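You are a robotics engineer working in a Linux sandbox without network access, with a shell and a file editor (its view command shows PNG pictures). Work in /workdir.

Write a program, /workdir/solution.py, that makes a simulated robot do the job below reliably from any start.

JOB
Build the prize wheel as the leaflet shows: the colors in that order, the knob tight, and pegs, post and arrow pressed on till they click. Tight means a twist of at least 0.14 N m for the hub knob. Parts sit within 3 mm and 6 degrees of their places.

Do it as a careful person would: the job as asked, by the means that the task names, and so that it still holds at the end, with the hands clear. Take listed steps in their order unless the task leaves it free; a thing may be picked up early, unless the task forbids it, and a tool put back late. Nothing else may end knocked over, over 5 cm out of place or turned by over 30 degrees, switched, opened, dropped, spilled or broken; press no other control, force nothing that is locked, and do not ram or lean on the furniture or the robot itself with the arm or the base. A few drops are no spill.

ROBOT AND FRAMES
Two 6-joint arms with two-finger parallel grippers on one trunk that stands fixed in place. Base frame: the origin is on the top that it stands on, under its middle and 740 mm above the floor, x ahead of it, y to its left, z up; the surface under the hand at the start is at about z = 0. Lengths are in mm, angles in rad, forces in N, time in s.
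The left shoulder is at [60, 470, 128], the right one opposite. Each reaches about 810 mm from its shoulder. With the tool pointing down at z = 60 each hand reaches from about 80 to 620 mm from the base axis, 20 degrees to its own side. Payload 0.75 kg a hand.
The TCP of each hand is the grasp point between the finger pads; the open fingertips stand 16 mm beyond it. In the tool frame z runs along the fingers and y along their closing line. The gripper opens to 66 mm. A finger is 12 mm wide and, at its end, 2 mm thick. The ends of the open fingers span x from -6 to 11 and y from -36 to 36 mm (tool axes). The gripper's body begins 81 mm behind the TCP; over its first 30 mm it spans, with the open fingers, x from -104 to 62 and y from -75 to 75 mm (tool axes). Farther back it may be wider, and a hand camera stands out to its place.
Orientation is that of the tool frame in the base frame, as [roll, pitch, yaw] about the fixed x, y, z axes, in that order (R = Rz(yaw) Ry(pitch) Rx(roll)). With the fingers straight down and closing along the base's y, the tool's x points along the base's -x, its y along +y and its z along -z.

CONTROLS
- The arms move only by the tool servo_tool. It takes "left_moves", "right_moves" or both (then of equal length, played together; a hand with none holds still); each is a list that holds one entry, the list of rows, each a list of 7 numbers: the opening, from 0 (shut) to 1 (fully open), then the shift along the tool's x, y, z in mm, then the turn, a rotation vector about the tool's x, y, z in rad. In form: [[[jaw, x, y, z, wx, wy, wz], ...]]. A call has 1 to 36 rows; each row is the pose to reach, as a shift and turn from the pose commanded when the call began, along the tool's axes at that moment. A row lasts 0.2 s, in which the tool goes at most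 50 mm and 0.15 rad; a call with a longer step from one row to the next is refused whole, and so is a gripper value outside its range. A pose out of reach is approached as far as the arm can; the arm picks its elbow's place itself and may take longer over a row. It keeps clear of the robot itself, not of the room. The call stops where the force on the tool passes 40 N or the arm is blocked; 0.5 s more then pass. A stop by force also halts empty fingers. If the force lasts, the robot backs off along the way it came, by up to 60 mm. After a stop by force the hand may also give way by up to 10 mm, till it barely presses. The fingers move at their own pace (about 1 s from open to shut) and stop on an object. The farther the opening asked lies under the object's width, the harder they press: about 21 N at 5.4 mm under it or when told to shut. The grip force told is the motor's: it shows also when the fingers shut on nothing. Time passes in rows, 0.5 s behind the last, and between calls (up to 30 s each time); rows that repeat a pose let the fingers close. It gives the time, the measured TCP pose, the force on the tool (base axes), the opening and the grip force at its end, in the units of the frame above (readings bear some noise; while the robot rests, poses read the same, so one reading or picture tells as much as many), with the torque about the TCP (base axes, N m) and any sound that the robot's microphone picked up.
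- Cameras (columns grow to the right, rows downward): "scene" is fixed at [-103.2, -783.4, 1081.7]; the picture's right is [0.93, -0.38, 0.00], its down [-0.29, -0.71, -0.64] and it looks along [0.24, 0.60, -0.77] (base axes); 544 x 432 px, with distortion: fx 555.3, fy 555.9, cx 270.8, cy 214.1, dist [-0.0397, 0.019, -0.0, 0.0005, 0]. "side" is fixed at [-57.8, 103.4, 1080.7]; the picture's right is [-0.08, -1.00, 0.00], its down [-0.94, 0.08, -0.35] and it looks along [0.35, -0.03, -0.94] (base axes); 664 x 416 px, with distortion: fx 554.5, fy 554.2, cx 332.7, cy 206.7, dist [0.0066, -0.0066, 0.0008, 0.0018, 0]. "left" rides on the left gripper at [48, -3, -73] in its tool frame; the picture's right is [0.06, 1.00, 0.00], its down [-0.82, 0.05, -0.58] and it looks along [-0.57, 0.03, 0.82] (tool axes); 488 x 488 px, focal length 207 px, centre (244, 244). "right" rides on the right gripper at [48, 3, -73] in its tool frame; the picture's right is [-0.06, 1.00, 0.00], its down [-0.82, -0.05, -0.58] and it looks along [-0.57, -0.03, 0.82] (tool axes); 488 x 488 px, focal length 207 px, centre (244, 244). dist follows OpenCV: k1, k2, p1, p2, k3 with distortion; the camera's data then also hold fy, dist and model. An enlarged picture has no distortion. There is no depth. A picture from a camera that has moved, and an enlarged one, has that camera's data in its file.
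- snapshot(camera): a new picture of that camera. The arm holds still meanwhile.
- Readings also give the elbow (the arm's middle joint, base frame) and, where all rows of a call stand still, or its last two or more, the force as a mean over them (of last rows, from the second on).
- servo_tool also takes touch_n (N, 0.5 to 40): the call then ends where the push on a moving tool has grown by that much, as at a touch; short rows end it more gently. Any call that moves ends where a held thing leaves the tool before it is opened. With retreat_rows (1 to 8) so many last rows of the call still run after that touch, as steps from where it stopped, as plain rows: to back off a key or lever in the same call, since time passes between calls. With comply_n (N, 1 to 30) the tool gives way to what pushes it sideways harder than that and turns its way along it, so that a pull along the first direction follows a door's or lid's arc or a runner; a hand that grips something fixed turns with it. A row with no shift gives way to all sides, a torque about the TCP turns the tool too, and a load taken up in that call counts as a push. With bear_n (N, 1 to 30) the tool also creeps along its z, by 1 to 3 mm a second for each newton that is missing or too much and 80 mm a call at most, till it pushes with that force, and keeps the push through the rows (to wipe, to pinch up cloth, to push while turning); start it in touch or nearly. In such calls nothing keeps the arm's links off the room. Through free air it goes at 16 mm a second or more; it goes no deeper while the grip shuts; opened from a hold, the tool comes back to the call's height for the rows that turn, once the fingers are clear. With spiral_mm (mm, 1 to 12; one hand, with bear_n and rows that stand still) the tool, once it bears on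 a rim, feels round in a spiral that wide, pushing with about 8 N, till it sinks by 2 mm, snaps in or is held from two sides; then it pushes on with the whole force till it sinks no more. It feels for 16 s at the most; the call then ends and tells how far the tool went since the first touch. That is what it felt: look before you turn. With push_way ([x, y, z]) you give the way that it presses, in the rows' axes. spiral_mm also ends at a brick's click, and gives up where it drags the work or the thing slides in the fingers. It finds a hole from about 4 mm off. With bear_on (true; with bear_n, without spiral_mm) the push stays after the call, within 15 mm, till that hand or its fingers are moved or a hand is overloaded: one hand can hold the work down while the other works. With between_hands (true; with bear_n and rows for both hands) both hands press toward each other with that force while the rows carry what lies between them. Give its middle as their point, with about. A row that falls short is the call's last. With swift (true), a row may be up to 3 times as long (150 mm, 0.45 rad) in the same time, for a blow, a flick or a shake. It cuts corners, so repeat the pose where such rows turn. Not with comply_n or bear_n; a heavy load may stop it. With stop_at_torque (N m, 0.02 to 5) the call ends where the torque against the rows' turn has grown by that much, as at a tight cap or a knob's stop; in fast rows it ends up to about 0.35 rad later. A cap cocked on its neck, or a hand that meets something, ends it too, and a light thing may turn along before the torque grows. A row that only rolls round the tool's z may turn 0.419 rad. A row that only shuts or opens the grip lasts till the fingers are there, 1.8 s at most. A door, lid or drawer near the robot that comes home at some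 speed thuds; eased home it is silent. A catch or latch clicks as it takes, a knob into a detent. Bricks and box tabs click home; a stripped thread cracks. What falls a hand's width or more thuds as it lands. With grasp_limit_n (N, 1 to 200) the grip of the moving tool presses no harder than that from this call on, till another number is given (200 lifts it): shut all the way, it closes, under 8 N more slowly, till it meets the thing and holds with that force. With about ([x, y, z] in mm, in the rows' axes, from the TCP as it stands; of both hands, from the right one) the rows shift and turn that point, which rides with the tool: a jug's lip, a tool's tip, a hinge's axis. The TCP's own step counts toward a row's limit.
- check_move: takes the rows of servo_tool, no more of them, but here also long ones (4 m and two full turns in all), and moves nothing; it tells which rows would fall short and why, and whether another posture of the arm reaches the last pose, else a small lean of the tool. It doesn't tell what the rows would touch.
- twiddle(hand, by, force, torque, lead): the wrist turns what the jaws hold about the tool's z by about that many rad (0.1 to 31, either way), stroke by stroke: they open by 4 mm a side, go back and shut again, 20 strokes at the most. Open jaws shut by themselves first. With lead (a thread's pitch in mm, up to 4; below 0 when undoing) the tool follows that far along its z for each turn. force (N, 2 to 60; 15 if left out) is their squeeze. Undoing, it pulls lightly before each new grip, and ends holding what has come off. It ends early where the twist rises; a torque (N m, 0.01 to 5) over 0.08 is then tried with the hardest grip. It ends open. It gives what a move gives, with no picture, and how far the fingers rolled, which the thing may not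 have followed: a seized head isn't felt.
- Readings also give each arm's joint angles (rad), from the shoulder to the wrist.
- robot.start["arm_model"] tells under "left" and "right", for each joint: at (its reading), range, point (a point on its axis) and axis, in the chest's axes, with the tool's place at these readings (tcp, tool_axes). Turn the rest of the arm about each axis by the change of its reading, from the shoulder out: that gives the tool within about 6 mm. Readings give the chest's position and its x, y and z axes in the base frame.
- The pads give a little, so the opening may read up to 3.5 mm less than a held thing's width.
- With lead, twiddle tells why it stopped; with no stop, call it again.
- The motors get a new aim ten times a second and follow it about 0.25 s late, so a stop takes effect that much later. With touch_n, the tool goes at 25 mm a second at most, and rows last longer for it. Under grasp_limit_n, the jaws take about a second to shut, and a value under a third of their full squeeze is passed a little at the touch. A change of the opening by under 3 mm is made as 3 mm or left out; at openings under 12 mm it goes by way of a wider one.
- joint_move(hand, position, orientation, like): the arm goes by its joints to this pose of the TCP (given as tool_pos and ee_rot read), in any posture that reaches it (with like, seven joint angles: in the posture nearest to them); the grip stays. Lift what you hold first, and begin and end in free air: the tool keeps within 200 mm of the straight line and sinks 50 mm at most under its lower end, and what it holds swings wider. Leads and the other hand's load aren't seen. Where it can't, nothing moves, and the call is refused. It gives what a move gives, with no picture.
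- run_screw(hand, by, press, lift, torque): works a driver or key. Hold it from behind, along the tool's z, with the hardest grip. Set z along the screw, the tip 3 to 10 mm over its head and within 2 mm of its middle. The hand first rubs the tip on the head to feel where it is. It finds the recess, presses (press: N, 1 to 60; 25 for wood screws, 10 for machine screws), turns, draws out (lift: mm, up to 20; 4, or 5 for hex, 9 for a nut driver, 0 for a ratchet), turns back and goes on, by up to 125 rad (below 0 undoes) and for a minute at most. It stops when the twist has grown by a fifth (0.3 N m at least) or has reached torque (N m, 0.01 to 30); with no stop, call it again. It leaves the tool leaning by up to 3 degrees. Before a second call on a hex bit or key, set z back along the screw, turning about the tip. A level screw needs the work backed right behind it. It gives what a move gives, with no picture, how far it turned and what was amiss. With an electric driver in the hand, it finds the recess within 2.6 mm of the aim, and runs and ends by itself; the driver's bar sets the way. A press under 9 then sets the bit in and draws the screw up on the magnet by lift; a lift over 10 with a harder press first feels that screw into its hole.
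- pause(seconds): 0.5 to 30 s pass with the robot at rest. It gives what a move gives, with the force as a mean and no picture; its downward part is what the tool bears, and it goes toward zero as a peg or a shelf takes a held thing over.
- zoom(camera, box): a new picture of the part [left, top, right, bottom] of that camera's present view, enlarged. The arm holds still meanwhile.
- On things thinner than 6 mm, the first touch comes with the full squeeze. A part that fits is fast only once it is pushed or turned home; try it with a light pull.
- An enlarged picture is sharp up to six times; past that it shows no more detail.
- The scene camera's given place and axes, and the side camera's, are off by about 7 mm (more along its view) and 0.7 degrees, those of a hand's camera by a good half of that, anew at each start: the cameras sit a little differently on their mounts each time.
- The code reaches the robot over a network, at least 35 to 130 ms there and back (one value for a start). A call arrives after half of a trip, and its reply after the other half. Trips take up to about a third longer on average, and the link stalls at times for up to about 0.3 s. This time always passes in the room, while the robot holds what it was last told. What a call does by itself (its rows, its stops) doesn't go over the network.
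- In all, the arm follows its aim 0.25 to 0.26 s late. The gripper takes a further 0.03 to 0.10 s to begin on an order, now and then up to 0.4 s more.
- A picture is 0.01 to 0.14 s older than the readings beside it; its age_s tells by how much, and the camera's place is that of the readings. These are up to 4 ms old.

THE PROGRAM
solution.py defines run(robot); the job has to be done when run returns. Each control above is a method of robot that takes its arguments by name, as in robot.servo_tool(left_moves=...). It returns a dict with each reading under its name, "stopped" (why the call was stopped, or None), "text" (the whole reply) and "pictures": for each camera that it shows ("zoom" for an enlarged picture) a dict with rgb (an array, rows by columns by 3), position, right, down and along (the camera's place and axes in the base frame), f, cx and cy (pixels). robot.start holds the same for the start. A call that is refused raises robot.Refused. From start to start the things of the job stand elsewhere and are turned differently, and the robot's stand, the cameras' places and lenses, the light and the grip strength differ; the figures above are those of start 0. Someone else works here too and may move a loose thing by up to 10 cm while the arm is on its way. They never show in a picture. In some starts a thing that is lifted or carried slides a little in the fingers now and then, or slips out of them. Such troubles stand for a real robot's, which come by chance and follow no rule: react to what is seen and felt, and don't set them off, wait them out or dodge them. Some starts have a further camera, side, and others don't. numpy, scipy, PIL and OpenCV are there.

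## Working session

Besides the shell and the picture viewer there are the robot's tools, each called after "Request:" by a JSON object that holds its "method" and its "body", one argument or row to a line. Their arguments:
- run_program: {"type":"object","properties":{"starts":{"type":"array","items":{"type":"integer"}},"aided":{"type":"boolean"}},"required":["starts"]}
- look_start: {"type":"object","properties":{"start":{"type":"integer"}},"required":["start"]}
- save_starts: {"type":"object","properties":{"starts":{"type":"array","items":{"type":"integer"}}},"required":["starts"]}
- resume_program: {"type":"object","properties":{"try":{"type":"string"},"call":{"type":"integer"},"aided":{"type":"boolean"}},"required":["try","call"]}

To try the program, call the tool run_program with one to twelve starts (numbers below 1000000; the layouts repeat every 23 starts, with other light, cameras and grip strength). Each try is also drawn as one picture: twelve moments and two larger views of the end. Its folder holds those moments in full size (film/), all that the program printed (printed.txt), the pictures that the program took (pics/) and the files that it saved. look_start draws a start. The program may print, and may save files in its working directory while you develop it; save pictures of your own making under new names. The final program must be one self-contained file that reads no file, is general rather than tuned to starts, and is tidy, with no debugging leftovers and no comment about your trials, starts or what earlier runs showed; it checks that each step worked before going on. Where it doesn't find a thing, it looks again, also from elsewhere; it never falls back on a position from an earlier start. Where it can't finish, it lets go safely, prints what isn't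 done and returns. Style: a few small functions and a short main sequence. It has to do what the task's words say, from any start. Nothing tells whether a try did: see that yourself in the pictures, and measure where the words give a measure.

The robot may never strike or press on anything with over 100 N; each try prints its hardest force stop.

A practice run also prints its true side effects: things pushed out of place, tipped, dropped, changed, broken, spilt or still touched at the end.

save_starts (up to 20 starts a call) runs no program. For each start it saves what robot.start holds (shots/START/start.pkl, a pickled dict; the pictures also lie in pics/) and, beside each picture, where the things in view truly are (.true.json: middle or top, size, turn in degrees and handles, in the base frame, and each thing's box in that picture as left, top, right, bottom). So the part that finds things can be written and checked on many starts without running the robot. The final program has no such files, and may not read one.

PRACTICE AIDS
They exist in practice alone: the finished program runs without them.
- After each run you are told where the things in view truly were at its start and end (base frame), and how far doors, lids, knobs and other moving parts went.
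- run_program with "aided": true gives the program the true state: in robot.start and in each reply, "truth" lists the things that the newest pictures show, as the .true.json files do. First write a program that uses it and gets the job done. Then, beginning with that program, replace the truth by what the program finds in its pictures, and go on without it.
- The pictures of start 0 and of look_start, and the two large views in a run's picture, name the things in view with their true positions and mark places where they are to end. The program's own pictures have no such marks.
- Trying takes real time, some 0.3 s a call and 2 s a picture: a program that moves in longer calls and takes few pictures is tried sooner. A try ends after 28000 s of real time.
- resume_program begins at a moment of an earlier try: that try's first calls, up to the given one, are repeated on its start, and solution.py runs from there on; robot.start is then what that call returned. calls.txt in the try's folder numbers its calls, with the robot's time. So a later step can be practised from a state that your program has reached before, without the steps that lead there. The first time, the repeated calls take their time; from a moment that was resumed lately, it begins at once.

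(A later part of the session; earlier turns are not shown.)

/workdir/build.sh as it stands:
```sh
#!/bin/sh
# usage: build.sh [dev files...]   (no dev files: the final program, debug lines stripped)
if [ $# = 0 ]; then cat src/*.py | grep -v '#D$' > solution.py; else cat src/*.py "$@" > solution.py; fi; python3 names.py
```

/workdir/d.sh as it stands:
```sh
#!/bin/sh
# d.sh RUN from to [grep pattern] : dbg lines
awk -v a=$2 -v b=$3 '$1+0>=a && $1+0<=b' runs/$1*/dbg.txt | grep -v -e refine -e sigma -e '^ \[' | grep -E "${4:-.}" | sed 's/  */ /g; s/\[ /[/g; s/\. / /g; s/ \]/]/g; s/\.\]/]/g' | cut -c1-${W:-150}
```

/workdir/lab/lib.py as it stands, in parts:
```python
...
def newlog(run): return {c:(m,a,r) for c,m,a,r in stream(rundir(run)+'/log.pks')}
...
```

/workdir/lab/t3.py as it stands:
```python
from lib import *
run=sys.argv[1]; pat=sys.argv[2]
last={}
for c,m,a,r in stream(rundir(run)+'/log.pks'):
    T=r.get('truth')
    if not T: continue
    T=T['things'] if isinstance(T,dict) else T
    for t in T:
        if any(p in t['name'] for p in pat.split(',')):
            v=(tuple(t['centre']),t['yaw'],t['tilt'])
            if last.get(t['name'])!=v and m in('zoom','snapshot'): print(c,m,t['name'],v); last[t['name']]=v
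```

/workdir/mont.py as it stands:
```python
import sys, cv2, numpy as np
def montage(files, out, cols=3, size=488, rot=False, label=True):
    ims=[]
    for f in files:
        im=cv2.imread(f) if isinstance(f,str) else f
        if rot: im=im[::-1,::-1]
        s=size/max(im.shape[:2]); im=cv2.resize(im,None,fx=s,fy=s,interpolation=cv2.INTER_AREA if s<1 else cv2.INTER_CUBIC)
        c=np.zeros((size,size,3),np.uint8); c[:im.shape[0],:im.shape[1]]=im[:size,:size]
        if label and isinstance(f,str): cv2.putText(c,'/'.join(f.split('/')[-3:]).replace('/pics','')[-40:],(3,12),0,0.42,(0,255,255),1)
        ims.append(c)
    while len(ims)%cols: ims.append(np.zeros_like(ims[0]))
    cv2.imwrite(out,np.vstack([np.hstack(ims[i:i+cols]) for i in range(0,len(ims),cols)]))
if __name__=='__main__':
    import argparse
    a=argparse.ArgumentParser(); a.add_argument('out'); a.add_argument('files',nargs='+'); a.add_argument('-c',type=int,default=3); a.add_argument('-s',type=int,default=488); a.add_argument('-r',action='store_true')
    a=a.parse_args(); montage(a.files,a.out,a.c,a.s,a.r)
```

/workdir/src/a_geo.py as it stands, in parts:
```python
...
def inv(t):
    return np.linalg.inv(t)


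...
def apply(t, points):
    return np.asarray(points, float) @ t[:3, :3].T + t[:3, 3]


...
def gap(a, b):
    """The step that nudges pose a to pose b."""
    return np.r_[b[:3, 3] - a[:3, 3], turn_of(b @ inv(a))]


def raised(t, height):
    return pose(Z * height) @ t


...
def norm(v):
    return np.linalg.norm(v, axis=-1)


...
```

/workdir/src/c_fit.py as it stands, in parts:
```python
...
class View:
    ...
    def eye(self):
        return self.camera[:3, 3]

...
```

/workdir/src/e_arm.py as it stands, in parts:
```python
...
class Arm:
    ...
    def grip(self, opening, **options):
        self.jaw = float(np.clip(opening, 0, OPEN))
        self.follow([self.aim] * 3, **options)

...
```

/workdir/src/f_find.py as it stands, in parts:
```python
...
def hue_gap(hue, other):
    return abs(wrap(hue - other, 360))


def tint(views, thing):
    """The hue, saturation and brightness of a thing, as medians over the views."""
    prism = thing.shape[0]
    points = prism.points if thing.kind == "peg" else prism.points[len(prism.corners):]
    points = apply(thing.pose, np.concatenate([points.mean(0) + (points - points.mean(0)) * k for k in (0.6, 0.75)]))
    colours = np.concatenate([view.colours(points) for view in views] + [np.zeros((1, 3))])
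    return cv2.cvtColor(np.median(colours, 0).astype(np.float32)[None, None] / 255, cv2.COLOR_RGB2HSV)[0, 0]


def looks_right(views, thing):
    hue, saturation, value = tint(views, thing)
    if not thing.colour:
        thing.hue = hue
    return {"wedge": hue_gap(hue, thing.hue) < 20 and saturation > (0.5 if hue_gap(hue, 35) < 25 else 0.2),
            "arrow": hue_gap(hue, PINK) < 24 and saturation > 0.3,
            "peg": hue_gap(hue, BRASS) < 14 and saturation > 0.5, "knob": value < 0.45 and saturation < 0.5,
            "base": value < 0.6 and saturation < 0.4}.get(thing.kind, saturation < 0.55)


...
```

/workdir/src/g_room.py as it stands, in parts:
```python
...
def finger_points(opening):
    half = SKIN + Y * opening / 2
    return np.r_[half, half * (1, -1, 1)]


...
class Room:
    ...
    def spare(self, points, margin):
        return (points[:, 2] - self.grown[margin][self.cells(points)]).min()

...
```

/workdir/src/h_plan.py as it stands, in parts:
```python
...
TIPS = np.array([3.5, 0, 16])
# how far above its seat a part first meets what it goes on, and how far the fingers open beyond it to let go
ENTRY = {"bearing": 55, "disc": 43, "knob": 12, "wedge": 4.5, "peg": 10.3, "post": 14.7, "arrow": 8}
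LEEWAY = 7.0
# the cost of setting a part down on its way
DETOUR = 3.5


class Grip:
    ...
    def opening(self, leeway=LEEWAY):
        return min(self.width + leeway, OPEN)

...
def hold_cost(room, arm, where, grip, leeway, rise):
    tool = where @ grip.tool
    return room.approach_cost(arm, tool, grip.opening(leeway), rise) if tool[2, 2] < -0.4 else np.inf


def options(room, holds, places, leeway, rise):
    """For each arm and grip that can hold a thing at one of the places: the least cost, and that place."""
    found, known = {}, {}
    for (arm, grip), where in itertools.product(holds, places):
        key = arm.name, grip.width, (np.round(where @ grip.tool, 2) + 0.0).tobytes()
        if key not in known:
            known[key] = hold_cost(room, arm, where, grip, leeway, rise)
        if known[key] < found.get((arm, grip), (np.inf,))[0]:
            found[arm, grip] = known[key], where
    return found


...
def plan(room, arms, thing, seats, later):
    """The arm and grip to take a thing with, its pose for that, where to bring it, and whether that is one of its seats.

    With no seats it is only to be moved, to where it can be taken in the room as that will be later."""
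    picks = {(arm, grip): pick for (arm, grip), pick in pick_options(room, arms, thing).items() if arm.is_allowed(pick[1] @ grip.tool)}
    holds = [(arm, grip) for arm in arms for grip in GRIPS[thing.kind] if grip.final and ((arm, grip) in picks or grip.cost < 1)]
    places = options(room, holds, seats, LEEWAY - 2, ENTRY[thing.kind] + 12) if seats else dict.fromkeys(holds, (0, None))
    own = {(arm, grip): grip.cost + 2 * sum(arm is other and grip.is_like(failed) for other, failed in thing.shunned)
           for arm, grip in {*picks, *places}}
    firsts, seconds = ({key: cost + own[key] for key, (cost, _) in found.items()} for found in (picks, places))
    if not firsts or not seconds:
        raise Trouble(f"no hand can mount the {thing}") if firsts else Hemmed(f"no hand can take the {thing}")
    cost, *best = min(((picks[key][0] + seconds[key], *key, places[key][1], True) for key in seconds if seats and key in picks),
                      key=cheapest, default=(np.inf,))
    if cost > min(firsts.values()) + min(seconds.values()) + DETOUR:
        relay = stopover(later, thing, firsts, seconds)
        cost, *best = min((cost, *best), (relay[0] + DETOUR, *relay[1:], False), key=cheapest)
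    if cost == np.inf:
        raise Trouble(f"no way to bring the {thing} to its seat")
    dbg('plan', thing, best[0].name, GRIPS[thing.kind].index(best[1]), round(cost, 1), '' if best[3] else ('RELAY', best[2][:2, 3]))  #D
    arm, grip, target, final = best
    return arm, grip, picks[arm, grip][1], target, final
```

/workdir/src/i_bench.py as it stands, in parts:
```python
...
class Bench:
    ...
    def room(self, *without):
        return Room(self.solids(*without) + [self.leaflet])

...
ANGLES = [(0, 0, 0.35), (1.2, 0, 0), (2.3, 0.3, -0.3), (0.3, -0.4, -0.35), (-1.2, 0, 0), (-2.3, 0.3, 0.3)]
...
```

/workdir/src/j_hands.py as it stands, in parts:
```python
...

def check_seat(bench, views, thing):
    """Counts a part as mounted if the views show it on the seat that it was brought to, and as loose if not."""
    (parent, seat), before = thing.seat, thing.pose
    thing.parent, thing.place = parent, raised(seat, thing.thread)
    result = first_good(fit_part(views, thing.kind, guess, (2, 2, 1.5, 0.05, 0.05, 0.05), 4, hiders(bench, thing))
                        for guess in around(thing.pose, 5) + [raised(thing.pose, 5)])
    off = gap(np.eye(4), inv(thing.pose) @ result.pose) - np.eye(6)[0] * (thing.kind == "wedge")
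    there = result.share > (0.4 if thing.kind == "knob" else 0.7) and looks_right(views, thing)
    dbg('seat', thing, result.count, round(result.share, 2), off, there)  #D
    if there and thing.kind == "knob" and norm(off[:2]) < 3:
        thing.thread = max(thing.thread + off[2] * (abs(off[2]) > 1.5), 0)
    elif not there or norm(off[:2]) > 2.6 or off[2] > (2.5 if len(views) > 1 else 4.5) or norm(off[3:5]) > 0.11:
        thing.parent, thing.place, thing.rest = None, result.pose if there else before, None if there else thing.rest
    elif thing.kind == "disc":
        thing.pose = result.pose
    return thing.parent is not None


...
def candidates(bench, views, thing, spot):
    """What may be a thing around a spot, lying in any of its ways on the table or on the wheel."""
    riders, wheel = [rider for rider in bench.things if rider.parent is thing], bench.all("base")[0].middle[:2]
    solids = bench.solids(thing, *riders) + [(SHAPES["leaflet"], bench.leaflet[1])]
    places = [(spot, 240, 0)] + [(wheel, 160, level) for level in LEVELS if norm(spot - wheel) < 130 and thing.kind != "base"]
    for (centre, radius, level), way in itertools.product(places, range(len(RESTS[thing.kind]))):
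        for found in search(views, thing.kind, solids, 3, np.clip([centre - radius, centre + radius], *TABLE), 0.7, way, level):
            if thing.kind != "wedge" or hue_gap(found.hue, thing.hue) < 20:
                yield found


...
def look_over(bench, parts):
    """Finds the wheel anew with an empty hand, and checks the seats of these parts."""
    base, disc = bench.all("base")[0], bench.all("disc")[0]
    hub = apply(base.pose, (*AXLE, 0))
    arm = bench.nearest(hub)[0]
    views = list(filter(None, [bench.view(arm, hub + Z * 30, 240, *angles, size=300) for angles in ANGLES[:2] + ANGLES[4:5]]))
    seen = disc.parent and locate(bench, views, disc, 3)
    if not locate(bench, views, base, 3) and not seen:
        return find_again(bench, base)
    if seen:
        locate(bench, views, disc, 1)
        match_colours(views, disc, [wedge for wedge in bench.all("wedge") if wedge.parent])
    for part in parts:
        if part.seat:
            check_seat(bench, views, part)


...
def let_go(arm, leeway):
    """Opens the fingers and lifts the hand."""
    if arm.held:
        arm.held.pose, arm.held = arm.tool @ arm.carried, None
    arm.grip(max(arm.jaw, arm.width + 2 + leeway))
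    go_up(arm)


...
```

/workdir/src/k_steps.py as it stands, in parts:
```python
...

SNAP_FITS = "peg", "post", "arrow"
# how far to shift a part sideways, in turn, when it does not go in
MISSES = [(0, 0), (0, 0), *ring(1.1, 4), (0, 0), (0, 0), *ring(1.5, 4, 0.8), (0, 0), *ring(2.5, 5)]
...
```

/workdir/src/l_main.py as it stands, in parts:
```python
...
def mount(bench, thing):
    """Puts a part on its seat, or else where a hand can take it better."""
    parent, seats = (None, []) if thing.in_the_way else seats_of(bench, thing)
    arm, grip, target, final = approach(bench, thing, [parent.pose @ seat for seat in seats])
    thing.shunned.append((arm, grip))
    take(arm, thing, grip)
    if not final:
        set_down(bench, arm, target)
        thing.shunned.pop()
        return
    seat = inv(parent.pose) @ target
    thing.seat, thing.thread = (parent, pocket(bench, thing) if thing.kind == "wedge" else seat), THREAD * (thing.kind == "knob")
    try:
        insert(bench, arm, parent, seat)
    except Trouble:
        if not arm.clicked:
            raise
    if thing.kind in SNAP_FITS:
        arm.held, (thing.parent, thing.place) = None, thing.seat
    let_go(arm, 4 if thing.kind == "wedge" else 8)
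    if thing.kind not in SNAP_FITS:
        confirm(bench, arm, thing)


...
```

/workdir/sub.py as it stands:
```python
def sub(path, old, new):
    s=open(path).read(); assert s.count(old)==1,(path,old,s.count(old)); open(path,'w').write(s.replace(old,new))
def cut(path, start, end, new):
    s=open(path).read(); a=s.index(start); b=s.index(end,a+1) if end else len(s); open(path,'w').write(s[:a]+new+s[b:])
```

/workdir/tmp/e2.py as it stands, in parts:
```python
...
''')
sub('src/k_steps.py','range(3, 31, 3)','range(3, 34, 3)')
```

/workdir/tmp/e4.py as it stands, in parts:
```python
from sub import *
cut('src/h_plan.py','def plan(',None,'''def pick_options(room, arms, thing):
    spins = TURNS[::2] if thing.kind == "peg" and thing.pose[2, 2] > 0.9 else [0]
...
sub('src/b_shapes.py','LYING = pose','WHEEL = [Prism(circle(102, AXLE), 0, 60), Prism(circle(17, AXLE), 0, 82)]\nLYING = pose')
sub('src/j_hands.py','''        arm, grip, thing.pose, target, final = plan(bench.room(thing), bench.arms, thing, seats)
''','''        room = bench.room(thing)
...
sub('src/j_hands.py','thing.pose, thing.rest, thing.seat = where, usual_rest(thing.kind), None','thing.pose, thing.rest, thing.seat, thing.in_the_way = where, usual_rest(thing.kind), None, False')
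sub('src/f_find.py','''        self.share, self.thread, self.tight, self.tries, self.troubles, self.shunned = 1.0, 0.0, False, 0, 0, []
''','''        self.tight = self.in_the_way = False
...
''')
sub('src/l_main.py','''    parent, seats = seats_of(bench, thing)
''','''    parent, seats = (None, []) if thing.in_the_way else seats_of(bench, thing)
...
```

```bash
cd /workdir; W=200 ./d.sh 037_start8 872 925 | grep -v push; cd lab; python3 t3.py 037_start8 peg | awk '$1>870 && $1<925'; python3 - <<'E'
from lib import *
log=newlog('037_start8')
for c in range(886,893):
    m,a,r=log[c]; print(c,m,[len(v[0]) for k,v in a.items() if 'moves' in k],{k:v for k,v in r.items() if 'grip' in k or k=='clock'})
print(log[889][2]['text'])
E
```

```text
 873 TEXT servo_tool heard: snap
 876 CHECKPOINT peg cpu 272
 876 plan peg right 35 3.4 
 878 examine peg 101 1.0 [-0.47 -1.05 0.18 -0 -0 -0.03]
 881 examine peg 98 1.0 [-0.15 -0.31 0.09 -0 -0 0]
 884 hover 2 3.64 [0.19 0.26 -0.15]
 886 sink [-0.78 -0.13 0.37]
 887 grip 11.8 25.1
 888 TEXT servo_tool stopped in row 11 (right hand): the held thing left the tool; the commanded pose is now the measured one
 889 TROUBLE the right arm stopped in row 11 (right hand): the held thing left the tool; the commanded pose is now the measured one
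 889 CHECKPOINT trouble cpu 273
 902 locate disc 1213 0.93 [0.29 0.04 0.26 0 -0 -0]
 902 locate base 290 0.98 [-0.19 0.09 -0.39 -0 -0 -0]
 902 locate disc 1227 0.93 [0.21 -0.09 0.26 0 -0 0]
 904 examine peg 131 0.98 [0.34 0.12 -0.43 0 -0 0.01]
 904 plan peg right 5 2.6 
 907 examine peg 91 0.98 [-0.73 -1.4 -0.24 -0 -0 -0.01]
 910 examine peg 109 1.0 [-0.37 -0.42 0.37 -0 0 0]
 911 hover 0 2.76 [0.73 0 -0.02]
 912 sink [-0.67 -0.42 -0.53]
 913 grip 12.0 24.8
 915 hold peg 72 1.0 [-0.23 -0.11 -0.72 -0 -0 -0] 12.0 
 917 hold peg 72 1.0 [-0.51 -0.19 -0.11 -0 -0 0.01] 11.8 
 918 locate disc 245 0.86 [-0.69 -0.77 -0.4 -0 -0 0]
 920 hold peg 68 1.0 [-0.69 -0.2 -0.51 -0 -0 0.01] 11.8 
 921 locate disc 526 0.86 [-0.01 -0.07 -0.38 -0 -0 -0]
 923 hover 1 4.71 [0.09 -0.34 0.13]
878 zoom wheel peg ((233.0, 125.0, 7.0), 44.0, 90)
878 zoom wheel peg ((289.0, -212.0, 7.0), 108.0, 90)
878 zoom wheel peg ((384.0, -145.0, 53.0), -46.0, 1)
878 zoom wheel peg ((246.0, -187.0, 7.0), -90.0, 90)
878 zoom wheel peg ((388.0, 43.0, 53.0), 66.0, 1)
878 zoom wheel peg ((305.0, -2.0, 53.0), 134.0, 2)
881 zoom wheel peg ((233.0, 125.0, 7.0), 44.0, 90)
881 zoom wheel peg ((289.0, -212.0, 7.0), 108.0, 90)
881 zoom wheel peg ((384.0, -145.0, 53.0), -46.0, 1)
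881 zoom wheel peg ((246.0, -187.0, 7.0), -90.0, 90)
881 zoom wheel peg ((388.0, 43.0, 53.0), 66.0, 1)
881 zoom wheel peg ((305.0, -2.0, 53.0), 134.0, 2)
897 zoom wheel peg ((233.0, 125.0, 7.0), 44.0, 90)
897 zoom wheel peg ((287.0, -214.0, 6.0), -161.0, 90)
897 zoom wheel peg ((384.0, -145.0, 53.0), -46.0, 1)
897 zoom wheel peg ((246.0, -187.0, 7.0), -90.0, 90)
897 zoom wheel peg ((388.0, 43.0, 53.0), 66.0, 1)
897 zoom wheel peg ((305.0, -2.0, 53.0), 134.0, 2)
899 zoom wheel peg ((233.0, 125.0, 7.0), 44.0, 90)
899 zoom wheel peg ((287.0, -214.0, 6.0), -161.0, 90)
899 zoom wheel peg ((384.0, -145.0, 53.0), -46.0, 1)
899 zoom wheel peg ((246.0, -187.0, 7.0), -90.0, 90)
899 zoom wheel peg ((388.0, 43.0, 53.0), 66.0, 1)
899 zoom wheel peg ((305.0, -2.0, 53.0), 134.0, 2)
902 zoom wheel peg ((233.0, 125.0, 7.0), 44.0, 90)
902 zoom wheel peg ((287.0, -214.0, 6.0), -161.0, 90)
902 zoom wheel peg ((384.0, -145.0, 53.0), -46.0, 1)
902 zoom wheel peg ((246.0, -187.0, 7.0), -90.0, 90)
902 zoom wheel peg ((388.0, 43.0, 53.0), 66.0, 1)
902 zoom wheel peg ((305.0, -2.0, 53.0), 134.0, 2)
904 zoom wheel peg ((233.0, 125.0, 7.0), 44.0, 90)
904 zoom wheel peg ((287.0, -214.0, 6.0), -161.0, 90)
904 zoom wheel peg ((384.0, -145.0, 53.0), -46.0, 1)
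904 zoom wheel peg ((246.0, -187.0, 7.0), -90.0, 90)
904 zoom wheel peg ((388.0, 43.0, 53.0), 66.0, 1)
904 zoom wheel peg ((305.0, -2.0, 53.0), 134.0, 2)
907 zoom wheel peg ((233.0, 125.0, 7.0), 44.0, 90)
907 zoom wheel peg ((287.0, -214.0, 6.0), -161.0, 90)
907 zoom wheel peg ((384.0, -145.0, 53.0), -46.0, 1)
907 zoom wheel peg ((246.0, -187.0, 7.0), -90.0, 90)
907 zoom wheel peg ((388.0, 43.0, 53.0), 66.0, 1)
907 zoom wheel peg ((305.0, -2.0, 53.0), 134.0, 2)
910 zoom wheel peg ((233.0, 125.0, 7.0), 44.0, 90)
910 zoom wheel peg ((287.0, -214.0, 6.0), -161.0, 90)
910 zoom wheel peg ((384.0, -145.0, 53.0), -46.0, 1)
910 zoom wheel peg ((246.0, -187.0, 7.0), -90.0, 90)
910 zoom wheel peg ((388.0, 43.0, 53.0), 66.0, 1)
910 zoom wheel peg ((305.0, -2.0, 53.0), 134.0, 2)
915 zoom wheel peg ((233.0, 125.0, 7.0), 44.0, 90)
915 zoom wheel peg ((287.0, -214.0, 6.0), -161.0, 90)
915 zoom wheel peg ((384.0, -145.0, 53.0), -46.0, 1)
915 zoom wheel peg ((244.0, -189.0, 115.0), -3.0, 90)
915 zoom wheel peg ((388.0, 43.0, 53.0), 66.0, 1)
915 zoom wheel peg ((305.0, -2.0, 53.0), 134.0, 2)
917 zoom wheel peg ((233.0, 125.0, 7.0), 44.0, 90)
917 zoom wheel peg ((287.0, -214.0, 6.0), -161.0, 90)
917 zoom wheel peg ((384.0, -145.0, 53.0), -46.0, 1)
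917 zoom wheel peg ((303.0, -95.0, 118.0), 155.0, 0)
917 zoom wheel peg ((388.0, 43.0, 53.0), 66.0, 1)
917 zoom wheel peg ((305.0, -2.0, 53.0), 134.0, 2)
918 zoom wheel peg ((233.0, 125.0, 7.0), 44.0, 90)
918 zoom wheel peg ((287.0, -214.0, 6.0), -161.0, 90)
918 zoom wheel peg ((384.0, -145.0, 53.0), -46.0, 1)
918 zoom wheel peg ((303.0, -95.0, 118.0), 155.0, 0)
918 zoom wheel peg ((388.0, 43.0, 53.0), 66.0, 1)
918 zoom wheel peg ((305.0, -2.0, 53.0), 134.0, 2)
920 zoom wheel peg ((233.0, 125.0, 7.0), 44.0, 90)
920 zoom wheel peg ((287.0, -214.0, 6.0), -161.0, 90)
920 zoom wheel peg ((384.0, -145.0, 53.0), -46.0, 1)
920 zoom wheel peg ((301.0, -95.0, 74.0), 155.0, 1)
920 zoom wheel peg ((388.0, 43.0, 53.0), 66.0, 1)
920 zoom wheel peg ((305.0, -2.0, 53.0), 134.0, 2)
921 zoom wheel peg ((233.0, 125.0, 7.0), 44.0, 90)
921 zoom wheel peg ((287.0, -214.0, 6.0), -161.0, 90)
921 zoom wheel peg ((384.0, -145.0, 53.0), -46.0, 1)
921 zoom wheel peg ((301.0, -95.0, 74.0), 155.0, 1)
921 zoom wheel peg ((388.0, 43.0, 53.0), 66.0, 1)
921 zoom wheel peg ((305.0, -2.0, 53.0), 134.0, 2)
886 servo_tool [4] {'clock': 1363.7, 'left_gripper_width': 21.8, 'left_grip_force': 0.0, 'right_gripper_width': 19.7, 'right_grip_force': 0.1}
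887 servo_tool [3] {'clock': 1365.1, 'left_gripper_width': 21.8, 'left_grip_force': 0.1, 'right_gripper_width': 11.8, 'right_grip_force': 25.1}
888 servo_tool [17] {'clock': 1368.5, 'left_gripper_width': 21.8, 'left_grip_force': 0.0, 'right_gripper_width': 0.0, 'right_grip_force': 20.1}
889 joint_move [] {'clock': 1369.3, 'left_gripper_width': 21.8, 'left_grip_force': 0.1, 'right_gripper_width': 0.0, 'right_grip_force': 19.6}
890 joint_move [] {'clock': 1370.1, 'left_gripper_width': 21.8, 'left_grip_force': 0.0, 'right_gripper_width': 0.0, 'right_grip_force': 19.6}
891 servo_tool [3] {'clock': 1372.8, 'left_gripper_width': 27.9, 'left_grip_force': 0.1, 'right_gripper_width': 0.0, 'right_grip_force': 19.9}
892 servo_tool [4] {'clock': 1374.2, 'left_gripper_width': 27.9, 'left_grip_force': 0.0, 'right_gripper_width': 0.0, 'right_grip_force': 19.6}
clock: 1369.3
left_tool_pos: [284.5, 426.3, 244.4]
left_ee_rot: [-3.115, 0.002, -3.142]
left_force: [0.0, -0.5, 0.0]
left_moment: [-0.01, 0.03, 0.01]
left_gripper_width: 21.8
left_grip_force: 0.1
left_joint angles: [0.169, -0.433, 0.0, 1.941, 0.026, 1.628, 0.169]
left_elbow: [-10.9, 482.1, 424.9]
right_tool_pos: [288.5, -201.7, 96.0]
right_ee_rot: [3.068, 0.734, 1.792]
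right_force: [1.1, 4.0, -2.5]
right_moment: [-0.05, -0.03, -0.01]
right_gripper_width: 0.0
right_grip_force: 19.6
right_joint angles: [1.133, 0.394, 0.0, 1.656, -0.489, 1.658, 2.555]
right_elbow: [132.1, -316.1, 382.0]
chest position: [0.1, 0.1, 128.0]
chest axes: [[1.0, 0.0, 0.0], [0.0, 1.0, 0.0], [0.0, 0.0, 1.0]]
```

```bash
cd /workdir; cp -r src bak/src_037; cat > tmp/e1.py <<'E'
from sub import *
sub('src/f_find.py','''def tint(views, thing):
    """The hue, saturation and brightness of a thing, as medians over the views."""''','''def same_hue(hue, other):
    """Whether two hues may be of one thing; a shadow shifts the cool ones more."""
    return hue_gap(hue, other) < (20 if hue_gap(other, 20) < 45 else 36)


def tint(views, thing):
    """The hue, saturation and brightness of a thing, as medians over the views; what is nearly black counts as grey."""''')
sub('src/f_find.py','''    return cv2.cvtColor(np.median(colours, 0).astype(np.float32)[None, None] / 255, cv2.COLOR_RGB2HSV)[0, 0]
''','''    hue, saturation, value = cv2.cvtColor(np.median(colours, 0).astype(np.float32)[None, None] / 255, cv2.COLOR_RGB2HSV)[0, 0]
    return hue, saturation * min(value / 0.3, 1), value
''')
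sub('src/f_find.py','hue_gap(hue, thing.hue) < 20 and saturation > (0.5 if hue_gap(hue, 35) < 25 else 0.2)','same_hue(hue, thing.hue) and saturation > (0.5 if hue_gap(hue, 35) < 25 else 0.2)')
sub('src/f_find.py','.get(thing.kind, saturation < 0.55)','.get(thing.kind, saturation < 0.65)')
sub('src/j_hands.py','hue_gap(found.hue, thing.hue) < 20','same_hue(found.hue, thing.hue)')
sub('src/h_plan.py','''LEEWAY = 7.0
''','''LEEWAY = 7.0
SNAP_FITS = "peg", "post", "arrow"
''')
sub('src/h_plan.py','''# how far above its seat a part first meets what it goes on, and how far the fingers open beyond it to let go
ENTRY = {"bearing": 55, "disc": 43, "knob": 12, "wedge": 4.5, "peg": 10.3, "post": 14.7, "arrow": 8}
LEEWAY = 7.0
''','''# how far above its seat a part first meets what it goes on, and how far the fingers open beyond it to let go
ENTRY = {"bearing": 55, "disc": 43, "knob": 12, "wedge": 4.5, "peg": 10.3, "post": 14.7, "arrow": 8}
RELEASE = dict.fromkeys(ENTRY, 9) | {"wedge": 5}
# how far the fingers open beyond a part to take it, and how far they may slide down one that is pressed home
LEEWAY, OVERSHOOT = 7.0, 4.0
''')
sub('src/k_steps.py','''SNAP_FITS = "peg", "post", "arrow"
''','')
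sub('src/h_plan.py','def options(room, holds, places, leeway, rise):','def options(room, holds, places, leeway, rise, sunk=0.0):')
sub('src/h_plan.py','known[key] = hold_cost(room, arm, where, grip, leeway, rise)','known[key] = hold_cost(room, arm, raised(where, -sunk), grip, leeway, rise + sunk)')
sub('src/h_plan.py','''    places = options(room, holds, seats, LEEWAY - 2, ENTRY[thing.kind] + 12) if seats else dict.fromkeys(holds, (0, None))
''','''    places = dict.fromkeys(holds, (0, None))
    if seats:
        places = options(room, holds, seats, RELEASE[thing.kind], ENTRY[thing.kind] + 12, OVERSHOOT * (thing.kind in SNAP_FITS))
''')
sub('src/l_main.py','let_go(arm, 4 if thing.kind == "wedge" else 8)','let_go(arm, RELEASE[thing.kind] - 1)')
sub('src/j_hands.py','''    off = gap(np.eye(4), inv(thing.pose) @ result.pose) - np.eye(6)[0] * (thing.kind == "wedge")
''','''    off = gap(np.eye(4), inv(thing.pose) @ result.pose)
''')
sub('src/j_hands.py','''    elif not there or norm(off[:2]) > 2.6 or off[2] > (2.5 if len(views) > 1 else 4.5) or norm(off[3:5]) > 0.11:
''','''    elif not there or is_askew(thing.kind, off, len(views) > 2):
''')
sub('src/j_hands.py','''def check_seat(bench''','''def is_askew(kind, off, sharp):
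    """Whether a part is too far off its seat; one view tells its height and tilt less sharply than several."""
    off, limits = np.r_[off[:2], max(off[2], 0), off[3:]], [2.6, 2.6, 2.5, 0.11, 0.11, np.inf]
    if kind == "wedge":
        off, limits = off - (0.5, 0, 0, 0, 0.025, 0), [2.2, 1.9, 2.4, 0.06, 0.07, 0.04]
    return (abs(off) > np.maximum(limits, 0 if sharp else (0, 0, 4.5, 0.11, 0.11, 0))).any()


def check_seat(bench''')
sub('src/j_hands.py','for angles in ANGLES[:2] + ANGLES[4:5]]))','for angles in ANGLES]))')
E
PYTHONPATH=. python3 tmp/e1.py && ./build.sh dev/tap.py; cat lab/p2.py; cd lab; time python3 p2.py 037_start0 037_start7 037_start8 037_start9 036_start2 036_start4 036_start6 2>&1 | cut -c1-260; nproc
```

```text
"""p2.py RUN... : plans the whole job offline from the 'known' checkpoint"""
from lib import *
import lib,time
Arm.is_allowed=lambda s,t:True
lib.dbg=lambda *a:print(*a) if a[0]=='hemmed' else None
def whole(b,verbose=False):
    res=[]; mark_hemmed_parts(b); b.all('knob')[0].tight=True
    for _ in range(60):
        t=next_part(b)
        if t is None: break
        par,seats=(None,[]) if t.in_the_way else seats_of(b,t); t0=time.process_time(); room=b.room(t); kind=t.kind
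        try: arm,grip,p,w,fin=plan(room,b.arms,t,[par.pose@s for s in seats],room if seats else b.room_with_wheel())
        except Trouble as e:
            res.append('!!%s %s'%(e,t.middle.round())); t.troubles+=1
            if t.in_the_way: t.in_the_way=False; continue
            if t.troubles<3: continue
            w=par.pose@seats[0]; fin=True
        else:
            qs=[arm.model.joints(x@grip.tool) for x in (p,w)]
            res.append('%s%s%s'%(kind[:3],arm.name[0].upper(),'' if fin else '*' if seats else '<%d,%d>'%tuple(w[:2,3]))+(' q%.2f/%.2f'%(qs[0][2],qs[1][2]) if min(qs[0][2],qs[1][2])<0.72 else ''))
        t.pose=w; t.in_the_way=False
        if fin: t.parent,t.place=par,(pocket(b,t) if kind=='wedge' else inv(par.pose)@w)
    return res
if __name__=='__main__':
  for run in sys.argv[1:]:
    b=offline(run,ck(run)['calls']); print(run,' '.join(whole(b)))
hemmed peg 0.32396035211555135 inf
037_start0 pegL<116,165> beaL disL knoL wedL wedR wedR wedR wedR wedR* wedL pegL pegL* pegL pegL* pegR pegR* pegL pegL pegL* pegR posL arrL* arrR
hemmed peg 0.444414726780622 inf
037_start7 pegR<440,-324> beaL disL knoL* knoR wedR wedR wedR* wedL wedR wedR wedR pegL* pegL pegR pegR pegL* pegL pegR* pegR pegR* pegL posR arrR
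037_start8 beaR disL knoR wedR wedR wedR wedR* wedL wedL wedR pegL pegR pegR* pegR pegR pegR pegL posL arrL
037_start9 beaL disL knoL wedR wedL wedR wedR* wedL wedR wedR pegR pegL pegL pegR pegL* pegL !!no hand can mount the peg [ 355. -176.    6.] !!no hand can mount the peg [ 355. -176.    6.] !!no hand can mount the peg [ 355. -176.    6.] posL* posR arrL* arrR
036_start2 beaL disL knoL wedR wedR* wedL wedR* wedL wedR* wedL wedR* wedL wedL pegL* pegL pegL pegL pegL pegR !!no hand can mount the peg [ 480. -650.    7.] !!no hand can mount the peg [ 480. -650.    7.] !!no hand can mount the peg [ 480. -650.    7.] posL 
036_start4 beaL disL knoL wedL wedR wedR wedR wedR* wedL wedR* wedL pegL pegL* pegL pegR pegL pegR !!no hand can mount the peg [229.  -0.   6.] !!no hand can mount the peg [229.  -0.   6.] !!no hand can mount the peg [229.  -0.   6.] posL arrL
hemmed peg 0.012260658582865578 1.250205780650289
036_start6 beaL disL knoL wedL wedR* wedL wedR* wedL wedR wedR wedR pegR pegL pegL pegL* pegR pegR pegL* pegL posL arrL
2
real	3m36.637s
user	3m30.911s
sys	0m1.583s
```

```bash
cd /workdir; cat > tmp/e2.py <<'E'
from sub import *
sub('src/h_plan.py','known[key] = hold_cost(room, arm, raised(where, -sunk), grip, leeway, rise + sunk)','''known[key] = hold_cost(room, arm, where, grip, leeway, rise)
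            if sunk and known[key] < np.inf:
                known[key] += 3 * (room.spare(apply(where @ grip.tool, finger_points(grip.opening(leeway))), 0) < sunk)''')
sub('src/h_plan.py','| {"wedge": 5}','| {"wedge": 5, "peg": 5}')
E
PYTHONPATH=. python3 tmp/e2.py && ./build.sh dev/tap.py; cd lab; sed -i "s/('' if fin else '\*' if seats else '<%d,%d>'%tuple(w\[:2,3\]))/&/" p2.py; sed -i "s/^lib.dbg=.*/lib.dbg=lambda *a:print(*a) if a[0]=='hemmed' or (a[0]=='plan' and a[4]>4) else None/" p2.py; time python3 p2.py 037_start0 037_start9 036_start2 036_start4 2>&1 | cut -c1-260
```

```text
hemmed peg 0.32396035211555135 inf
plan peg left 50 4.7 ('RELAY', array([116., 165.]))
plan orange wedge right 99 4.3 ('RELAY', array([135.05, -45.  ]))
plan peg left 25 7.0 ('RELAY', array([465., 341.]))
plan peg left 20 5.5 ('RELAY', array([144.5  ,   9.526]))
plan peg right 25 7.3 ('RELAY', array([ 425.474, -309.5  ]))
plan peg left 20 7.6 ('RELAY', array([189.5  ,   9.526]))
plan arrow left 24 4.5 ('RELAY', array([135.   , -22.575]))
037_start0 pegL<116,165> beaL disL knoL wedL wedR wedR wedR wedR wedR* wedL pegL pegL* pegL pegL* pegR pegR* pegR pegL pegL* pegR posL arrL* arrR
plan orange wedge right 36 4.6 ('RELAY', array([164.95,   0.  ]))
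plan peg left 20 5.1 ('RELAY', array([305.474, 305.5  ]))
plan peg right 6 6.4 
plan post left 15 4.6 ('RELAY', array([135.,   0.]))
plan arrow left 24 5.1 ('RELAY', array([135.   , -22.575]))
037_start9 beaL disL knoL wedR wedL wedR wedR* wedL wedR wedR pegR pegL pegL pegR pegL* pegL pegR posL* posR arrL* arrR
plan orange wedge right 36 4.4 ('RELAY', array([180.  , -14.95]))
plan green wedge right 99 4.3 ('RELAY', array([135.05,   0.  ]))
plan blue wedge right 36 4.3 ('RELAY', array([134.95,   0.  ]))
plan purple wedge right 99 4.5 ('RELAY', array([135.05,   0.  ]))
plan peg left 20 5.0 ('RELAY', array([439., 375.]))
plan peg right 6 5.0 
plan peg right 1 6.0 
036_start2 beaL disL knoL wedR wedR* wedL wedR* wedL wedR* wedL wedR* wedL wedL pegL* pegL pegR pegL pegL pegR pegR posL arrL
plan red wedge right 5 4.7 
plan orange wedge right 3 4.3 ('RELAY', array([120.05, -75.  ]))
plan green wedge right 3 5.3 ('RELAY', array([120.05, -75.  ]))
plan peg left 20 5.2 ('RELAY', array([379., 360.]))
plan peg right 6 4.7 
plan peg left 20 10.5 ('RELAY', array([414.5  , 395.474]))
plan peg left 1 4.2 
036_start4 beaL disL knoL wedL wedR wedR wedR wedR* wedL wedR* wedL pegL pegL* pegL pegR pegL pegR pegL* pegL posL arrL
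real	2m2.605s
user	1m58.808s
sys	0m1.040s
```

Request:
{"method": "run_program", "body": {
  "starts": [24,26,28,33],
  "aided": true
}}

```text
start 24: the program ran to its end; ended at 2073 s after 1255 calls; force stops 0; side effects: none; picture: runs/038_start24/film.png
truly, at the start (base frame, mm): wheel base middle [345.0, 32.0, 37.0], turned -91.0 degrees; thrust bearing middle [57.0, 272.0, 6.0], turned -15.0 degrees; prize wheel disc middle [378.0, 338.0, 15.0], turned 83.0 degrees; red wedge middle [105.0, -328.0, 7.0], turned -76.0 degrees; blue wedge middle [436.0, -163.0, 7.0], turned -22.0 degrees; yellow wedge middle [347.0, -343.0, 7.0], turned 12.0 degrees; purple wedge middle [564.0, -231.0, 7.0], turned -43.0 degrees; orange wedge middle [312.0, -171.0, 7.0], turned 165.0 degrees; green wedge middle [87.0, -124.0, 7.0], turned 174.0 degrees; wheel peg middle [500.0, 29.0, 7.0], turned -65.0 degrees; wheel peg middle [196.0, 110.0, 7.0], turned -6.0 degrees; wheel peg middle [231.0, 241.0, 7.0], turned 60.0 degrees; wheel peg middle [152.0, 235.0, 7.0], turned 144.0 degrees; wheel peg middle [280.0, 199.0, 7.0], turned -10.0 degrees; wheel peg middle [165.0, -128.0, 7.0], turned -9.0 degrees; hub knob middle [229.0, 371.0, 11.0], turned -89.0 degrees
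truly, at the end (base frame, mm): wheel base middle [344.0, 33.0, 37.0], turned -92.0 degrees; thrust bearing middle [344.0, 70.0, 24.0], turned 21.0 degrees; prize wheel disc middle [345.0, 70.0, 45.0], turned 29.0 degrees; red wedge middle [285.0, 72.0, 44.0], turned -91.0 degrees; blue wedge middle [314.0, 20.0, 44.0], turned -31.0 degrees; yellow wedge middle [373.0, 18.0, 44.0], turned 29.0 degrees; purple wedge middle [404.0, 69.0, 44.0], turned 88.0 degrees; orange wedge middle [376.0, 122.0, 44.0], turned 149.0 degrees; green wedge middle [316.0, 123.0, 44.0], turned -151.0 degrees; wheel peg middle [264.0, 119.0, 53.0], turned -165.0 degrees; wheel peg middle [425.0, 22.0, 53.0], turned -53.0 degrees; wheel peg middle [262.0, 25.0, 53.0], turned -151.0 degrees; wheel peg middle [427.0, 116.0, 53.0], turned 61.0 degrees; wheel peg middle [347.0, 164.0, 53.0], turned 74.0 degrees; wheel peg middle [343.0, -23.0, 53.0], turned -62.0 degrees; hub knob middle [345.0, 70.0, 72.0], turned -76.0 degrees
trouble with the arrow: the arrow does not go in

start 26: the program ran to its end; ended at 1452 s after 722 calls; force stops 0; side effects: none; picture: runs/038_start26/film.png
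truly, at the start (base frame, mm): wheel base middle [362.0, -25.0, 37.0], turned -90.0 degrees; thrust bearing middle [328.0, 406.0, 6.0], turned 52.0 degrees; prize wheel disc middle [394.0, 250.0, 15.0], turned -87.0 degrees; red wedge middle [321.0, -483.0, 7.0], turned -174.0 degrees; blue wedge middle [433.0, -243.0, 7.0], turned -7.0 degrees; yellow wedge middle [324.0, -225.0, 7.0], turned -171.0 degrees; purple wedge middle [58.0, -177.0, 7.0], turned -63.0 degrees; orange wedge middle [382.0, -363.0, 7.0], turned 169.0 degrees; green wedge middle [144.0, -358.0, 7.0], turned 169.0 degrees; wheel peg middle [223.0, -1.0, 7.0], turned -166.0 degrees; wheel peg middle [294.0, -315.0, 7.0], turned 127.0 degrees; wheel peg middle [152.0, 18.0, 7.0], turned -58.0 degrees; wheel peg middle [96.0, -38.0, 7.0], turned 102.0 degrees; wheel peg middle [170.0, -226.0, 7.0], turned -96.0 degrees; wheel peg middle [123.0, -90.0, 7.0], turned -60.0 degrees; hub knob middle [225.0, 60.0, 11.0], turned -148.0 degrees
truly, at the end (base frame, mm): wheel base middle [362.0, -25.0, 37.0], turned -90.0 degrees; thrust bearing middle [362.0, 12.0, 24.0], turned -127.0 degrees; prize wheel disc middle [362.0, 12.0, 45.0], turned -147.0 degrees; red wedge middle [302.0, 9.0, 44.0], turned -87.0 degrees; blue wedge middle [334.0, -41.0, 44.0], turned -27.0 degrees; yellow wedge middle [394.0, -39.0, 44.0], turned 33.0 degrees; purple wedge middle [421.0, 15.0, 44.0], turned 92.0 degrees; orange wedge middle [390.0, 65.0, 44.0], turned 153.0 degrees; green wedge middle [144.0, -358.0, 7.0], turned 169.0 degrees; wheel peg middle [223.0, -1.0, 7.0], turned -166.0 degrees; wheel peg middle [294.0, -315.0, 7.0], turned 127.0 degrees; wheel peg middle [152.0, 18.0, 7.0], turned -58.0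 degrees; wheel peg middle [96.0, -38.0, 7.0], turned 102.0 degrees; wheel peg middle [170.0, -226.0, 7.0], turned -96.0 degrees; wheel peg middle [123.0, -90.0, 7.0], turned -60.0 degrees; hub knob middle [362.0, 12.0, 72.0], turned -178.0 degrees
trouble with the green wedge: no hand can take the green wedge
trouble with the green wedge: no hand can take the green wedge
trouble with the green wedge: no hand can take the green wedge
trouble with the green wedge: no hand can take the green wedge
trouble with the green wedge: no hand can take the green wedge
trouble with the green wedge: no hand can take the green wedge
trouble with the green wedge: no hand can take the green wedge
trouble with the green wedge: no hand can take the green wedge
not done: 1 x wedge
not done: 6 x peg
not done: 1 x post
not done: 1 x arrow

start 28: the program ran to its end; ended at 2600 s after 1579 calls; force stops 0; side effects: none; picture: runs/038_start28/film.png
truly, at the start (base frame, mm): wheel base middle [318.0, -68.0, 37.0], turned -88.0 degrees; thrust bearing middle [173.0, -69.0, 6.0], turned 4.0 degrees; prize wheel disc middle [384.0, 229.0, 15.0], turned -102.0 degrees; red wedge middle [252.0, -436.0, 7.0], turned 72.0 degrees; blue wedge middle [86.0, -266.0, 7.0], turned -101.0 degrees; yellow wedge middle [167.0, -203.0, 7.0], turned -93.0 degrees; purple wedge middle [352.0, -380.0, 7.0], turned -71.0 degrees; orange wedge middle [260.0, -264.0, 7.0], turned -120.0 degrees; green wedge middle [349.0, -256.0, 7.0], turned -89.0 degrees; wheel peg middle [174.0, -116.0, 7.0], turned 76.0 degrees; wheel peg middle [159.0, -24.0, 7.0], turned -104.0 degrees; wheel peg middle [201.0, 166.0, 7.0], turned 72.0 degrees; wheel peg middle [488.0, -125.0, 7.0],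 turned -147.0 degrees; wheel peg middle [154.0, 49.0, 7.0], turned 179.0 degrees; wheel peg middle [486.0, -332.0, 7.0], turned 93.0 degrees; hub knob middle [83.0, 338.0, 11.0], turned 153.0 degrees
truly, at the end (base frame, mm): wheel base middle [317.0, -68.0, 37.0], turned -88.0 degrees; thrust bearing middle [316.0, -31.0, 24.0], turned -20.0 degrees; prize wheel disc middle [316.0, -31.0, 45.0], turned -91.0 degrees; red wedge middle [256.0, -30.0, 44.0], turned -91.0 degrees; blue wedge middle [286.0, -82.0, 44.0], turned -31.0 degrees; yellow wedge middle [345.0, -83.0, 44.0], turned 29.0 degrees; purple wedge middle [375.0, -32.0, 44.0], turned 89.0 degrees; orange wedge middle [346.0, 20.0, 44.0], turned 149.0 degrees; green wedge middle [287.0, 21.0, 44.0], turned -151.0 degrees; wheel peg middle [398.0, 15.0, 53.0], turned 42.0 degrees; wheel peg middle [233.0, -76.0, 54.0], turned -150.0 degrees; wheel peg middle [317.0, 63.0, 53.0], turned 48.0 degrees; wheel peg middle [314.0, -125.0, 54.0], turned -58.0 degrees; wheel peg middle [235.0, 18.0, 53.0], turned -103.0 degrees; wheel peg middle [396.0, -79.0, 53.0], turned -71.0 degrees; hub knob middle [316.0, -31.0, 72.0], turned -171.0 degrees
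trouble with the peg: the right arm stopped in row 4 (right hand): the held thing left the tool; the commanded pose is now the measured one
trouble with the peg: the right arm fell short
trouble with the peg: the peg does not go in

start 33: the program ran to its end; ended at 3441 s after 1996 calls; force stops 0; side effects: none; picture: runs/038_start33/film.png
truly, at the start (base frame, mm): wheel base middle [340.0, -53.0, 37.0], turned -90.0 degrees; thrust bearing middle [251.0, 411.0, 6.0], turned 55.0 degrees; prize wheel disc middle [448.0, 329.0, 15.0], turned 13.0 degrees; red wedge middle [336.0, -230.0, 7.0], turned 16.0 degrees; blue wedge middle [476.0, -53.0, 7.0], turned -84.0 degrees; yellow wedge middle [37.0, -340.0, 7.0], turned 167.0 degrees; purple wedge middle [461.0, -275.0, 7.0], turned 14.0 degrees; orange wedge middle [589.0, -322.0, 7.0], turned -140.0 degrees; green wedge middle [59.0, -131.0, 7.0], turned 91.0 degrees; wheel peg middle [137.0, -87.0, 7.0], turned -112.0 degrees; wheel peg middle [118.0, 119.0, 7.0], turned -20.0 degrees; wheel peg middle [171.0, -34.0, 7.0], turned 80.0 degrees; wheel peg middle [293.0, 193.0, 7.0], turned -41.0 degrees; wheel peg middle [222.0, -27.0, 7.0], turned 132.0 degrees; wheel peg middle [180.0, 89.0, 7.0], turned -19.0 degrees; hub knob middle [267.0, 125.0, 11.0], turned 29.0 degrees
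truly, at the end (base frame, mm): wheel base middle [340.0, -53.0, 37.0], turned -90.0 degrees; thrust bearing middle [340.0, -15.0, 24.0], turned -55.0 degrees; prize wheel disc middle [340.0, -15.0, 45.0], turned 23.0 degrees; red wedge middle [281.0, -7.0, 44.0], turned -97.0 degrees; blue wedge middle [304.0, -62.0, 44.0], turned -37.0 degrees; yellow wedge middle [362.0, -70.0, 44.0], turned 23.0 degrees; purple wedge middle [399.0, -23.0, 44.0], turned 83.0 degrees; orange wedge middle [375.0, 32.0, 44.0], turned 143.0 degrees; green wedge middle [317.0, 39.0, 44.0], turned -157.0 degrees; wheel peg middle [265.0, 42.0, 53.0], turned 174.0 degrees; wheel peg middle [328.0, -108.0, 53.0], turned -69.0 degrees; wheel peg middle [414.0, -72.0, 53.0], turned -51.0 degrees; wheel peg middle [253.0, -51.0, 53.0], turned 158.0 degrees; wheel peg middle [427.0, 21.0, 53.0], turned -144.0 degrees; wheel peg middle [352.0, 78.0, 53.0], turned 32.0 degrees; hub knob middle [340.0, -15.0, 72.0], turned -28.0 degrees
trouble with the yellow wedge: the right arm stopped in row 11 (right hand): the held thing left the tool; the commanded pose is now the measured one
trouble with the orange wedge: the right arm stopped in row 13 (right hand): the held thing left the tool; the commanded pose is now the measured one
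trouble with the green wedge: the right arm stopped in row 7 (right hand): the held thing left the tool; the commanded pose is now the measured one
trouble with the peg: the peg sits badly in the hand
trouble with the arrow: the arrow does not go in
trouble with the arrow: the arrow does not go in
trouble with the arrow: the arrow sits badly in the hand
```

```bash
cd /workdir; python3 - <<'E'
import cv2,numpy as np
ims=[cv2.imread('runs/038_start%d/film.png'%s) for s in (24,26,28,33)]
print(ims[0].shape)
E
ls runs/038_start24/film; for s in 24 26 28 33; do echo == $s; W=170 ./d.sh 038_start$s 0 3000 'TROUBLE|RETRY|FURTHER|SLID|found|hemmed|missing' | cut -c1-110 | awk '/RETRY/{n++; w=$3" "$4; next} n{print "   retries",n,w; n=0} {print}'; done
```

```text
(1000, 1280, 3)
00_0s.png
01_38s.png
02_133s.png
03_225s.png
04_355s.png
05_494s.png
06_754s.png
07_1036s.png
08_1279s.png
09_1512s.png
10_1866s.png
11_2073s.png
== 24
 70 hemmed peg 1.11 3.19
 401 found again? orange wedge [311.18 -173.05] [220.49 -169.56 6.95] 0.99
   retries 7 arrow 
1153 TROUBLE the arrow does not go in
== 26
 355 found again? red wedge [318.64 -485.64] [404.76 -488.68 6.98] 1.0
 515 TROUBLE no hand can take the green wedge
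 543 TROUBLE no hand can take the green wedge
 567 TROUBLE no hand can take the green wedge
 594 TROUBLE no hand can take the green wedge
 621 TROUBLE no hand can take the green wedge
 648 TROUBLE no hand can take the green wedge
 674 TROUBLE no hand can take the green wedge
 698 TROUBLE no hand can take the green wedge
== 28
   retries 3 peg 
 848 hold peg 105 0.82 [2.42 1.39 -2 -0.01 0.34 0.02] 11.0 SLID
   retries 2 peg 
 884 hold peg 106 0.88 [-1.93 -0.59 -4.72 -0.01 -0.08 0.06] 11.0 SLID
 906 TROUBLE the right arm stopped in row 4 (right hand): the held thing left the tool; the commanded pose is 
 929 found again? peg [228.14 -70.16] [247.87 -51.93 55.49] 0.88
   retries 3 peg 
 991 hold peg 82 0.98 [-6.7 0.31 -2.7 0 0.1 -0.04] 11.2 SLID
1007 TROUBLE the right arm fell short
1014 hold peg 71 0.92 [-1.52 0.5 -6.34 0 -0.04 0] 11.0 SLID
   retries 6 peg 
1166 TROUBLE the peg does not go in
== 33
 80 hemmed blue wedge 1.18 inf
 191 found again? bearing [243.57 416.06] [216.53 334.4 5.99] 0.97
   retries 1 disc 
 365 hold disc 413 0.97 [1.17 -0.07 6.1 0 0.01 -0.01] 29.6 SLID
 599 TROUBLE the right arm stopped in row 11 (right hand): the held thing left the tool; the commanded pose is
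 623 found again? yellow wedge [36.04 -343.27] [38.4 -311.64 7.04] 1.0
 637 TROUBLE the right arm stopped in row 13 (right hand): the held thing left the tool; the commanded pose is
 729 TROUBLE the right arm stopped in row 7 (right hand): the held thing left the tool; the commanded pose is 
   retries 3 peg 
1085 hold peg 52 1.0 [5.36 -0.03 -16.42 0 -0.81 0] 11.5 SLID
1085 TROUBLE the peg sits badly in the hand
   retries 14 arrow 
1695 TROUBLE the arrow does not go in
   retries 6 arrow 
1835 TROUBLE the arrow does not go in
1877 hold arrow 174 0.77 [-2.44 0.95 -6.85 -0.01 -0.84 -0.02] 15.5 SLID
1877 TROUBLE the arrow sits badly in the hand
1884 hold arrow 124 0.72 [2.25 0.11 6.65 0 0.83 -0.01] 15.5 SLID
```

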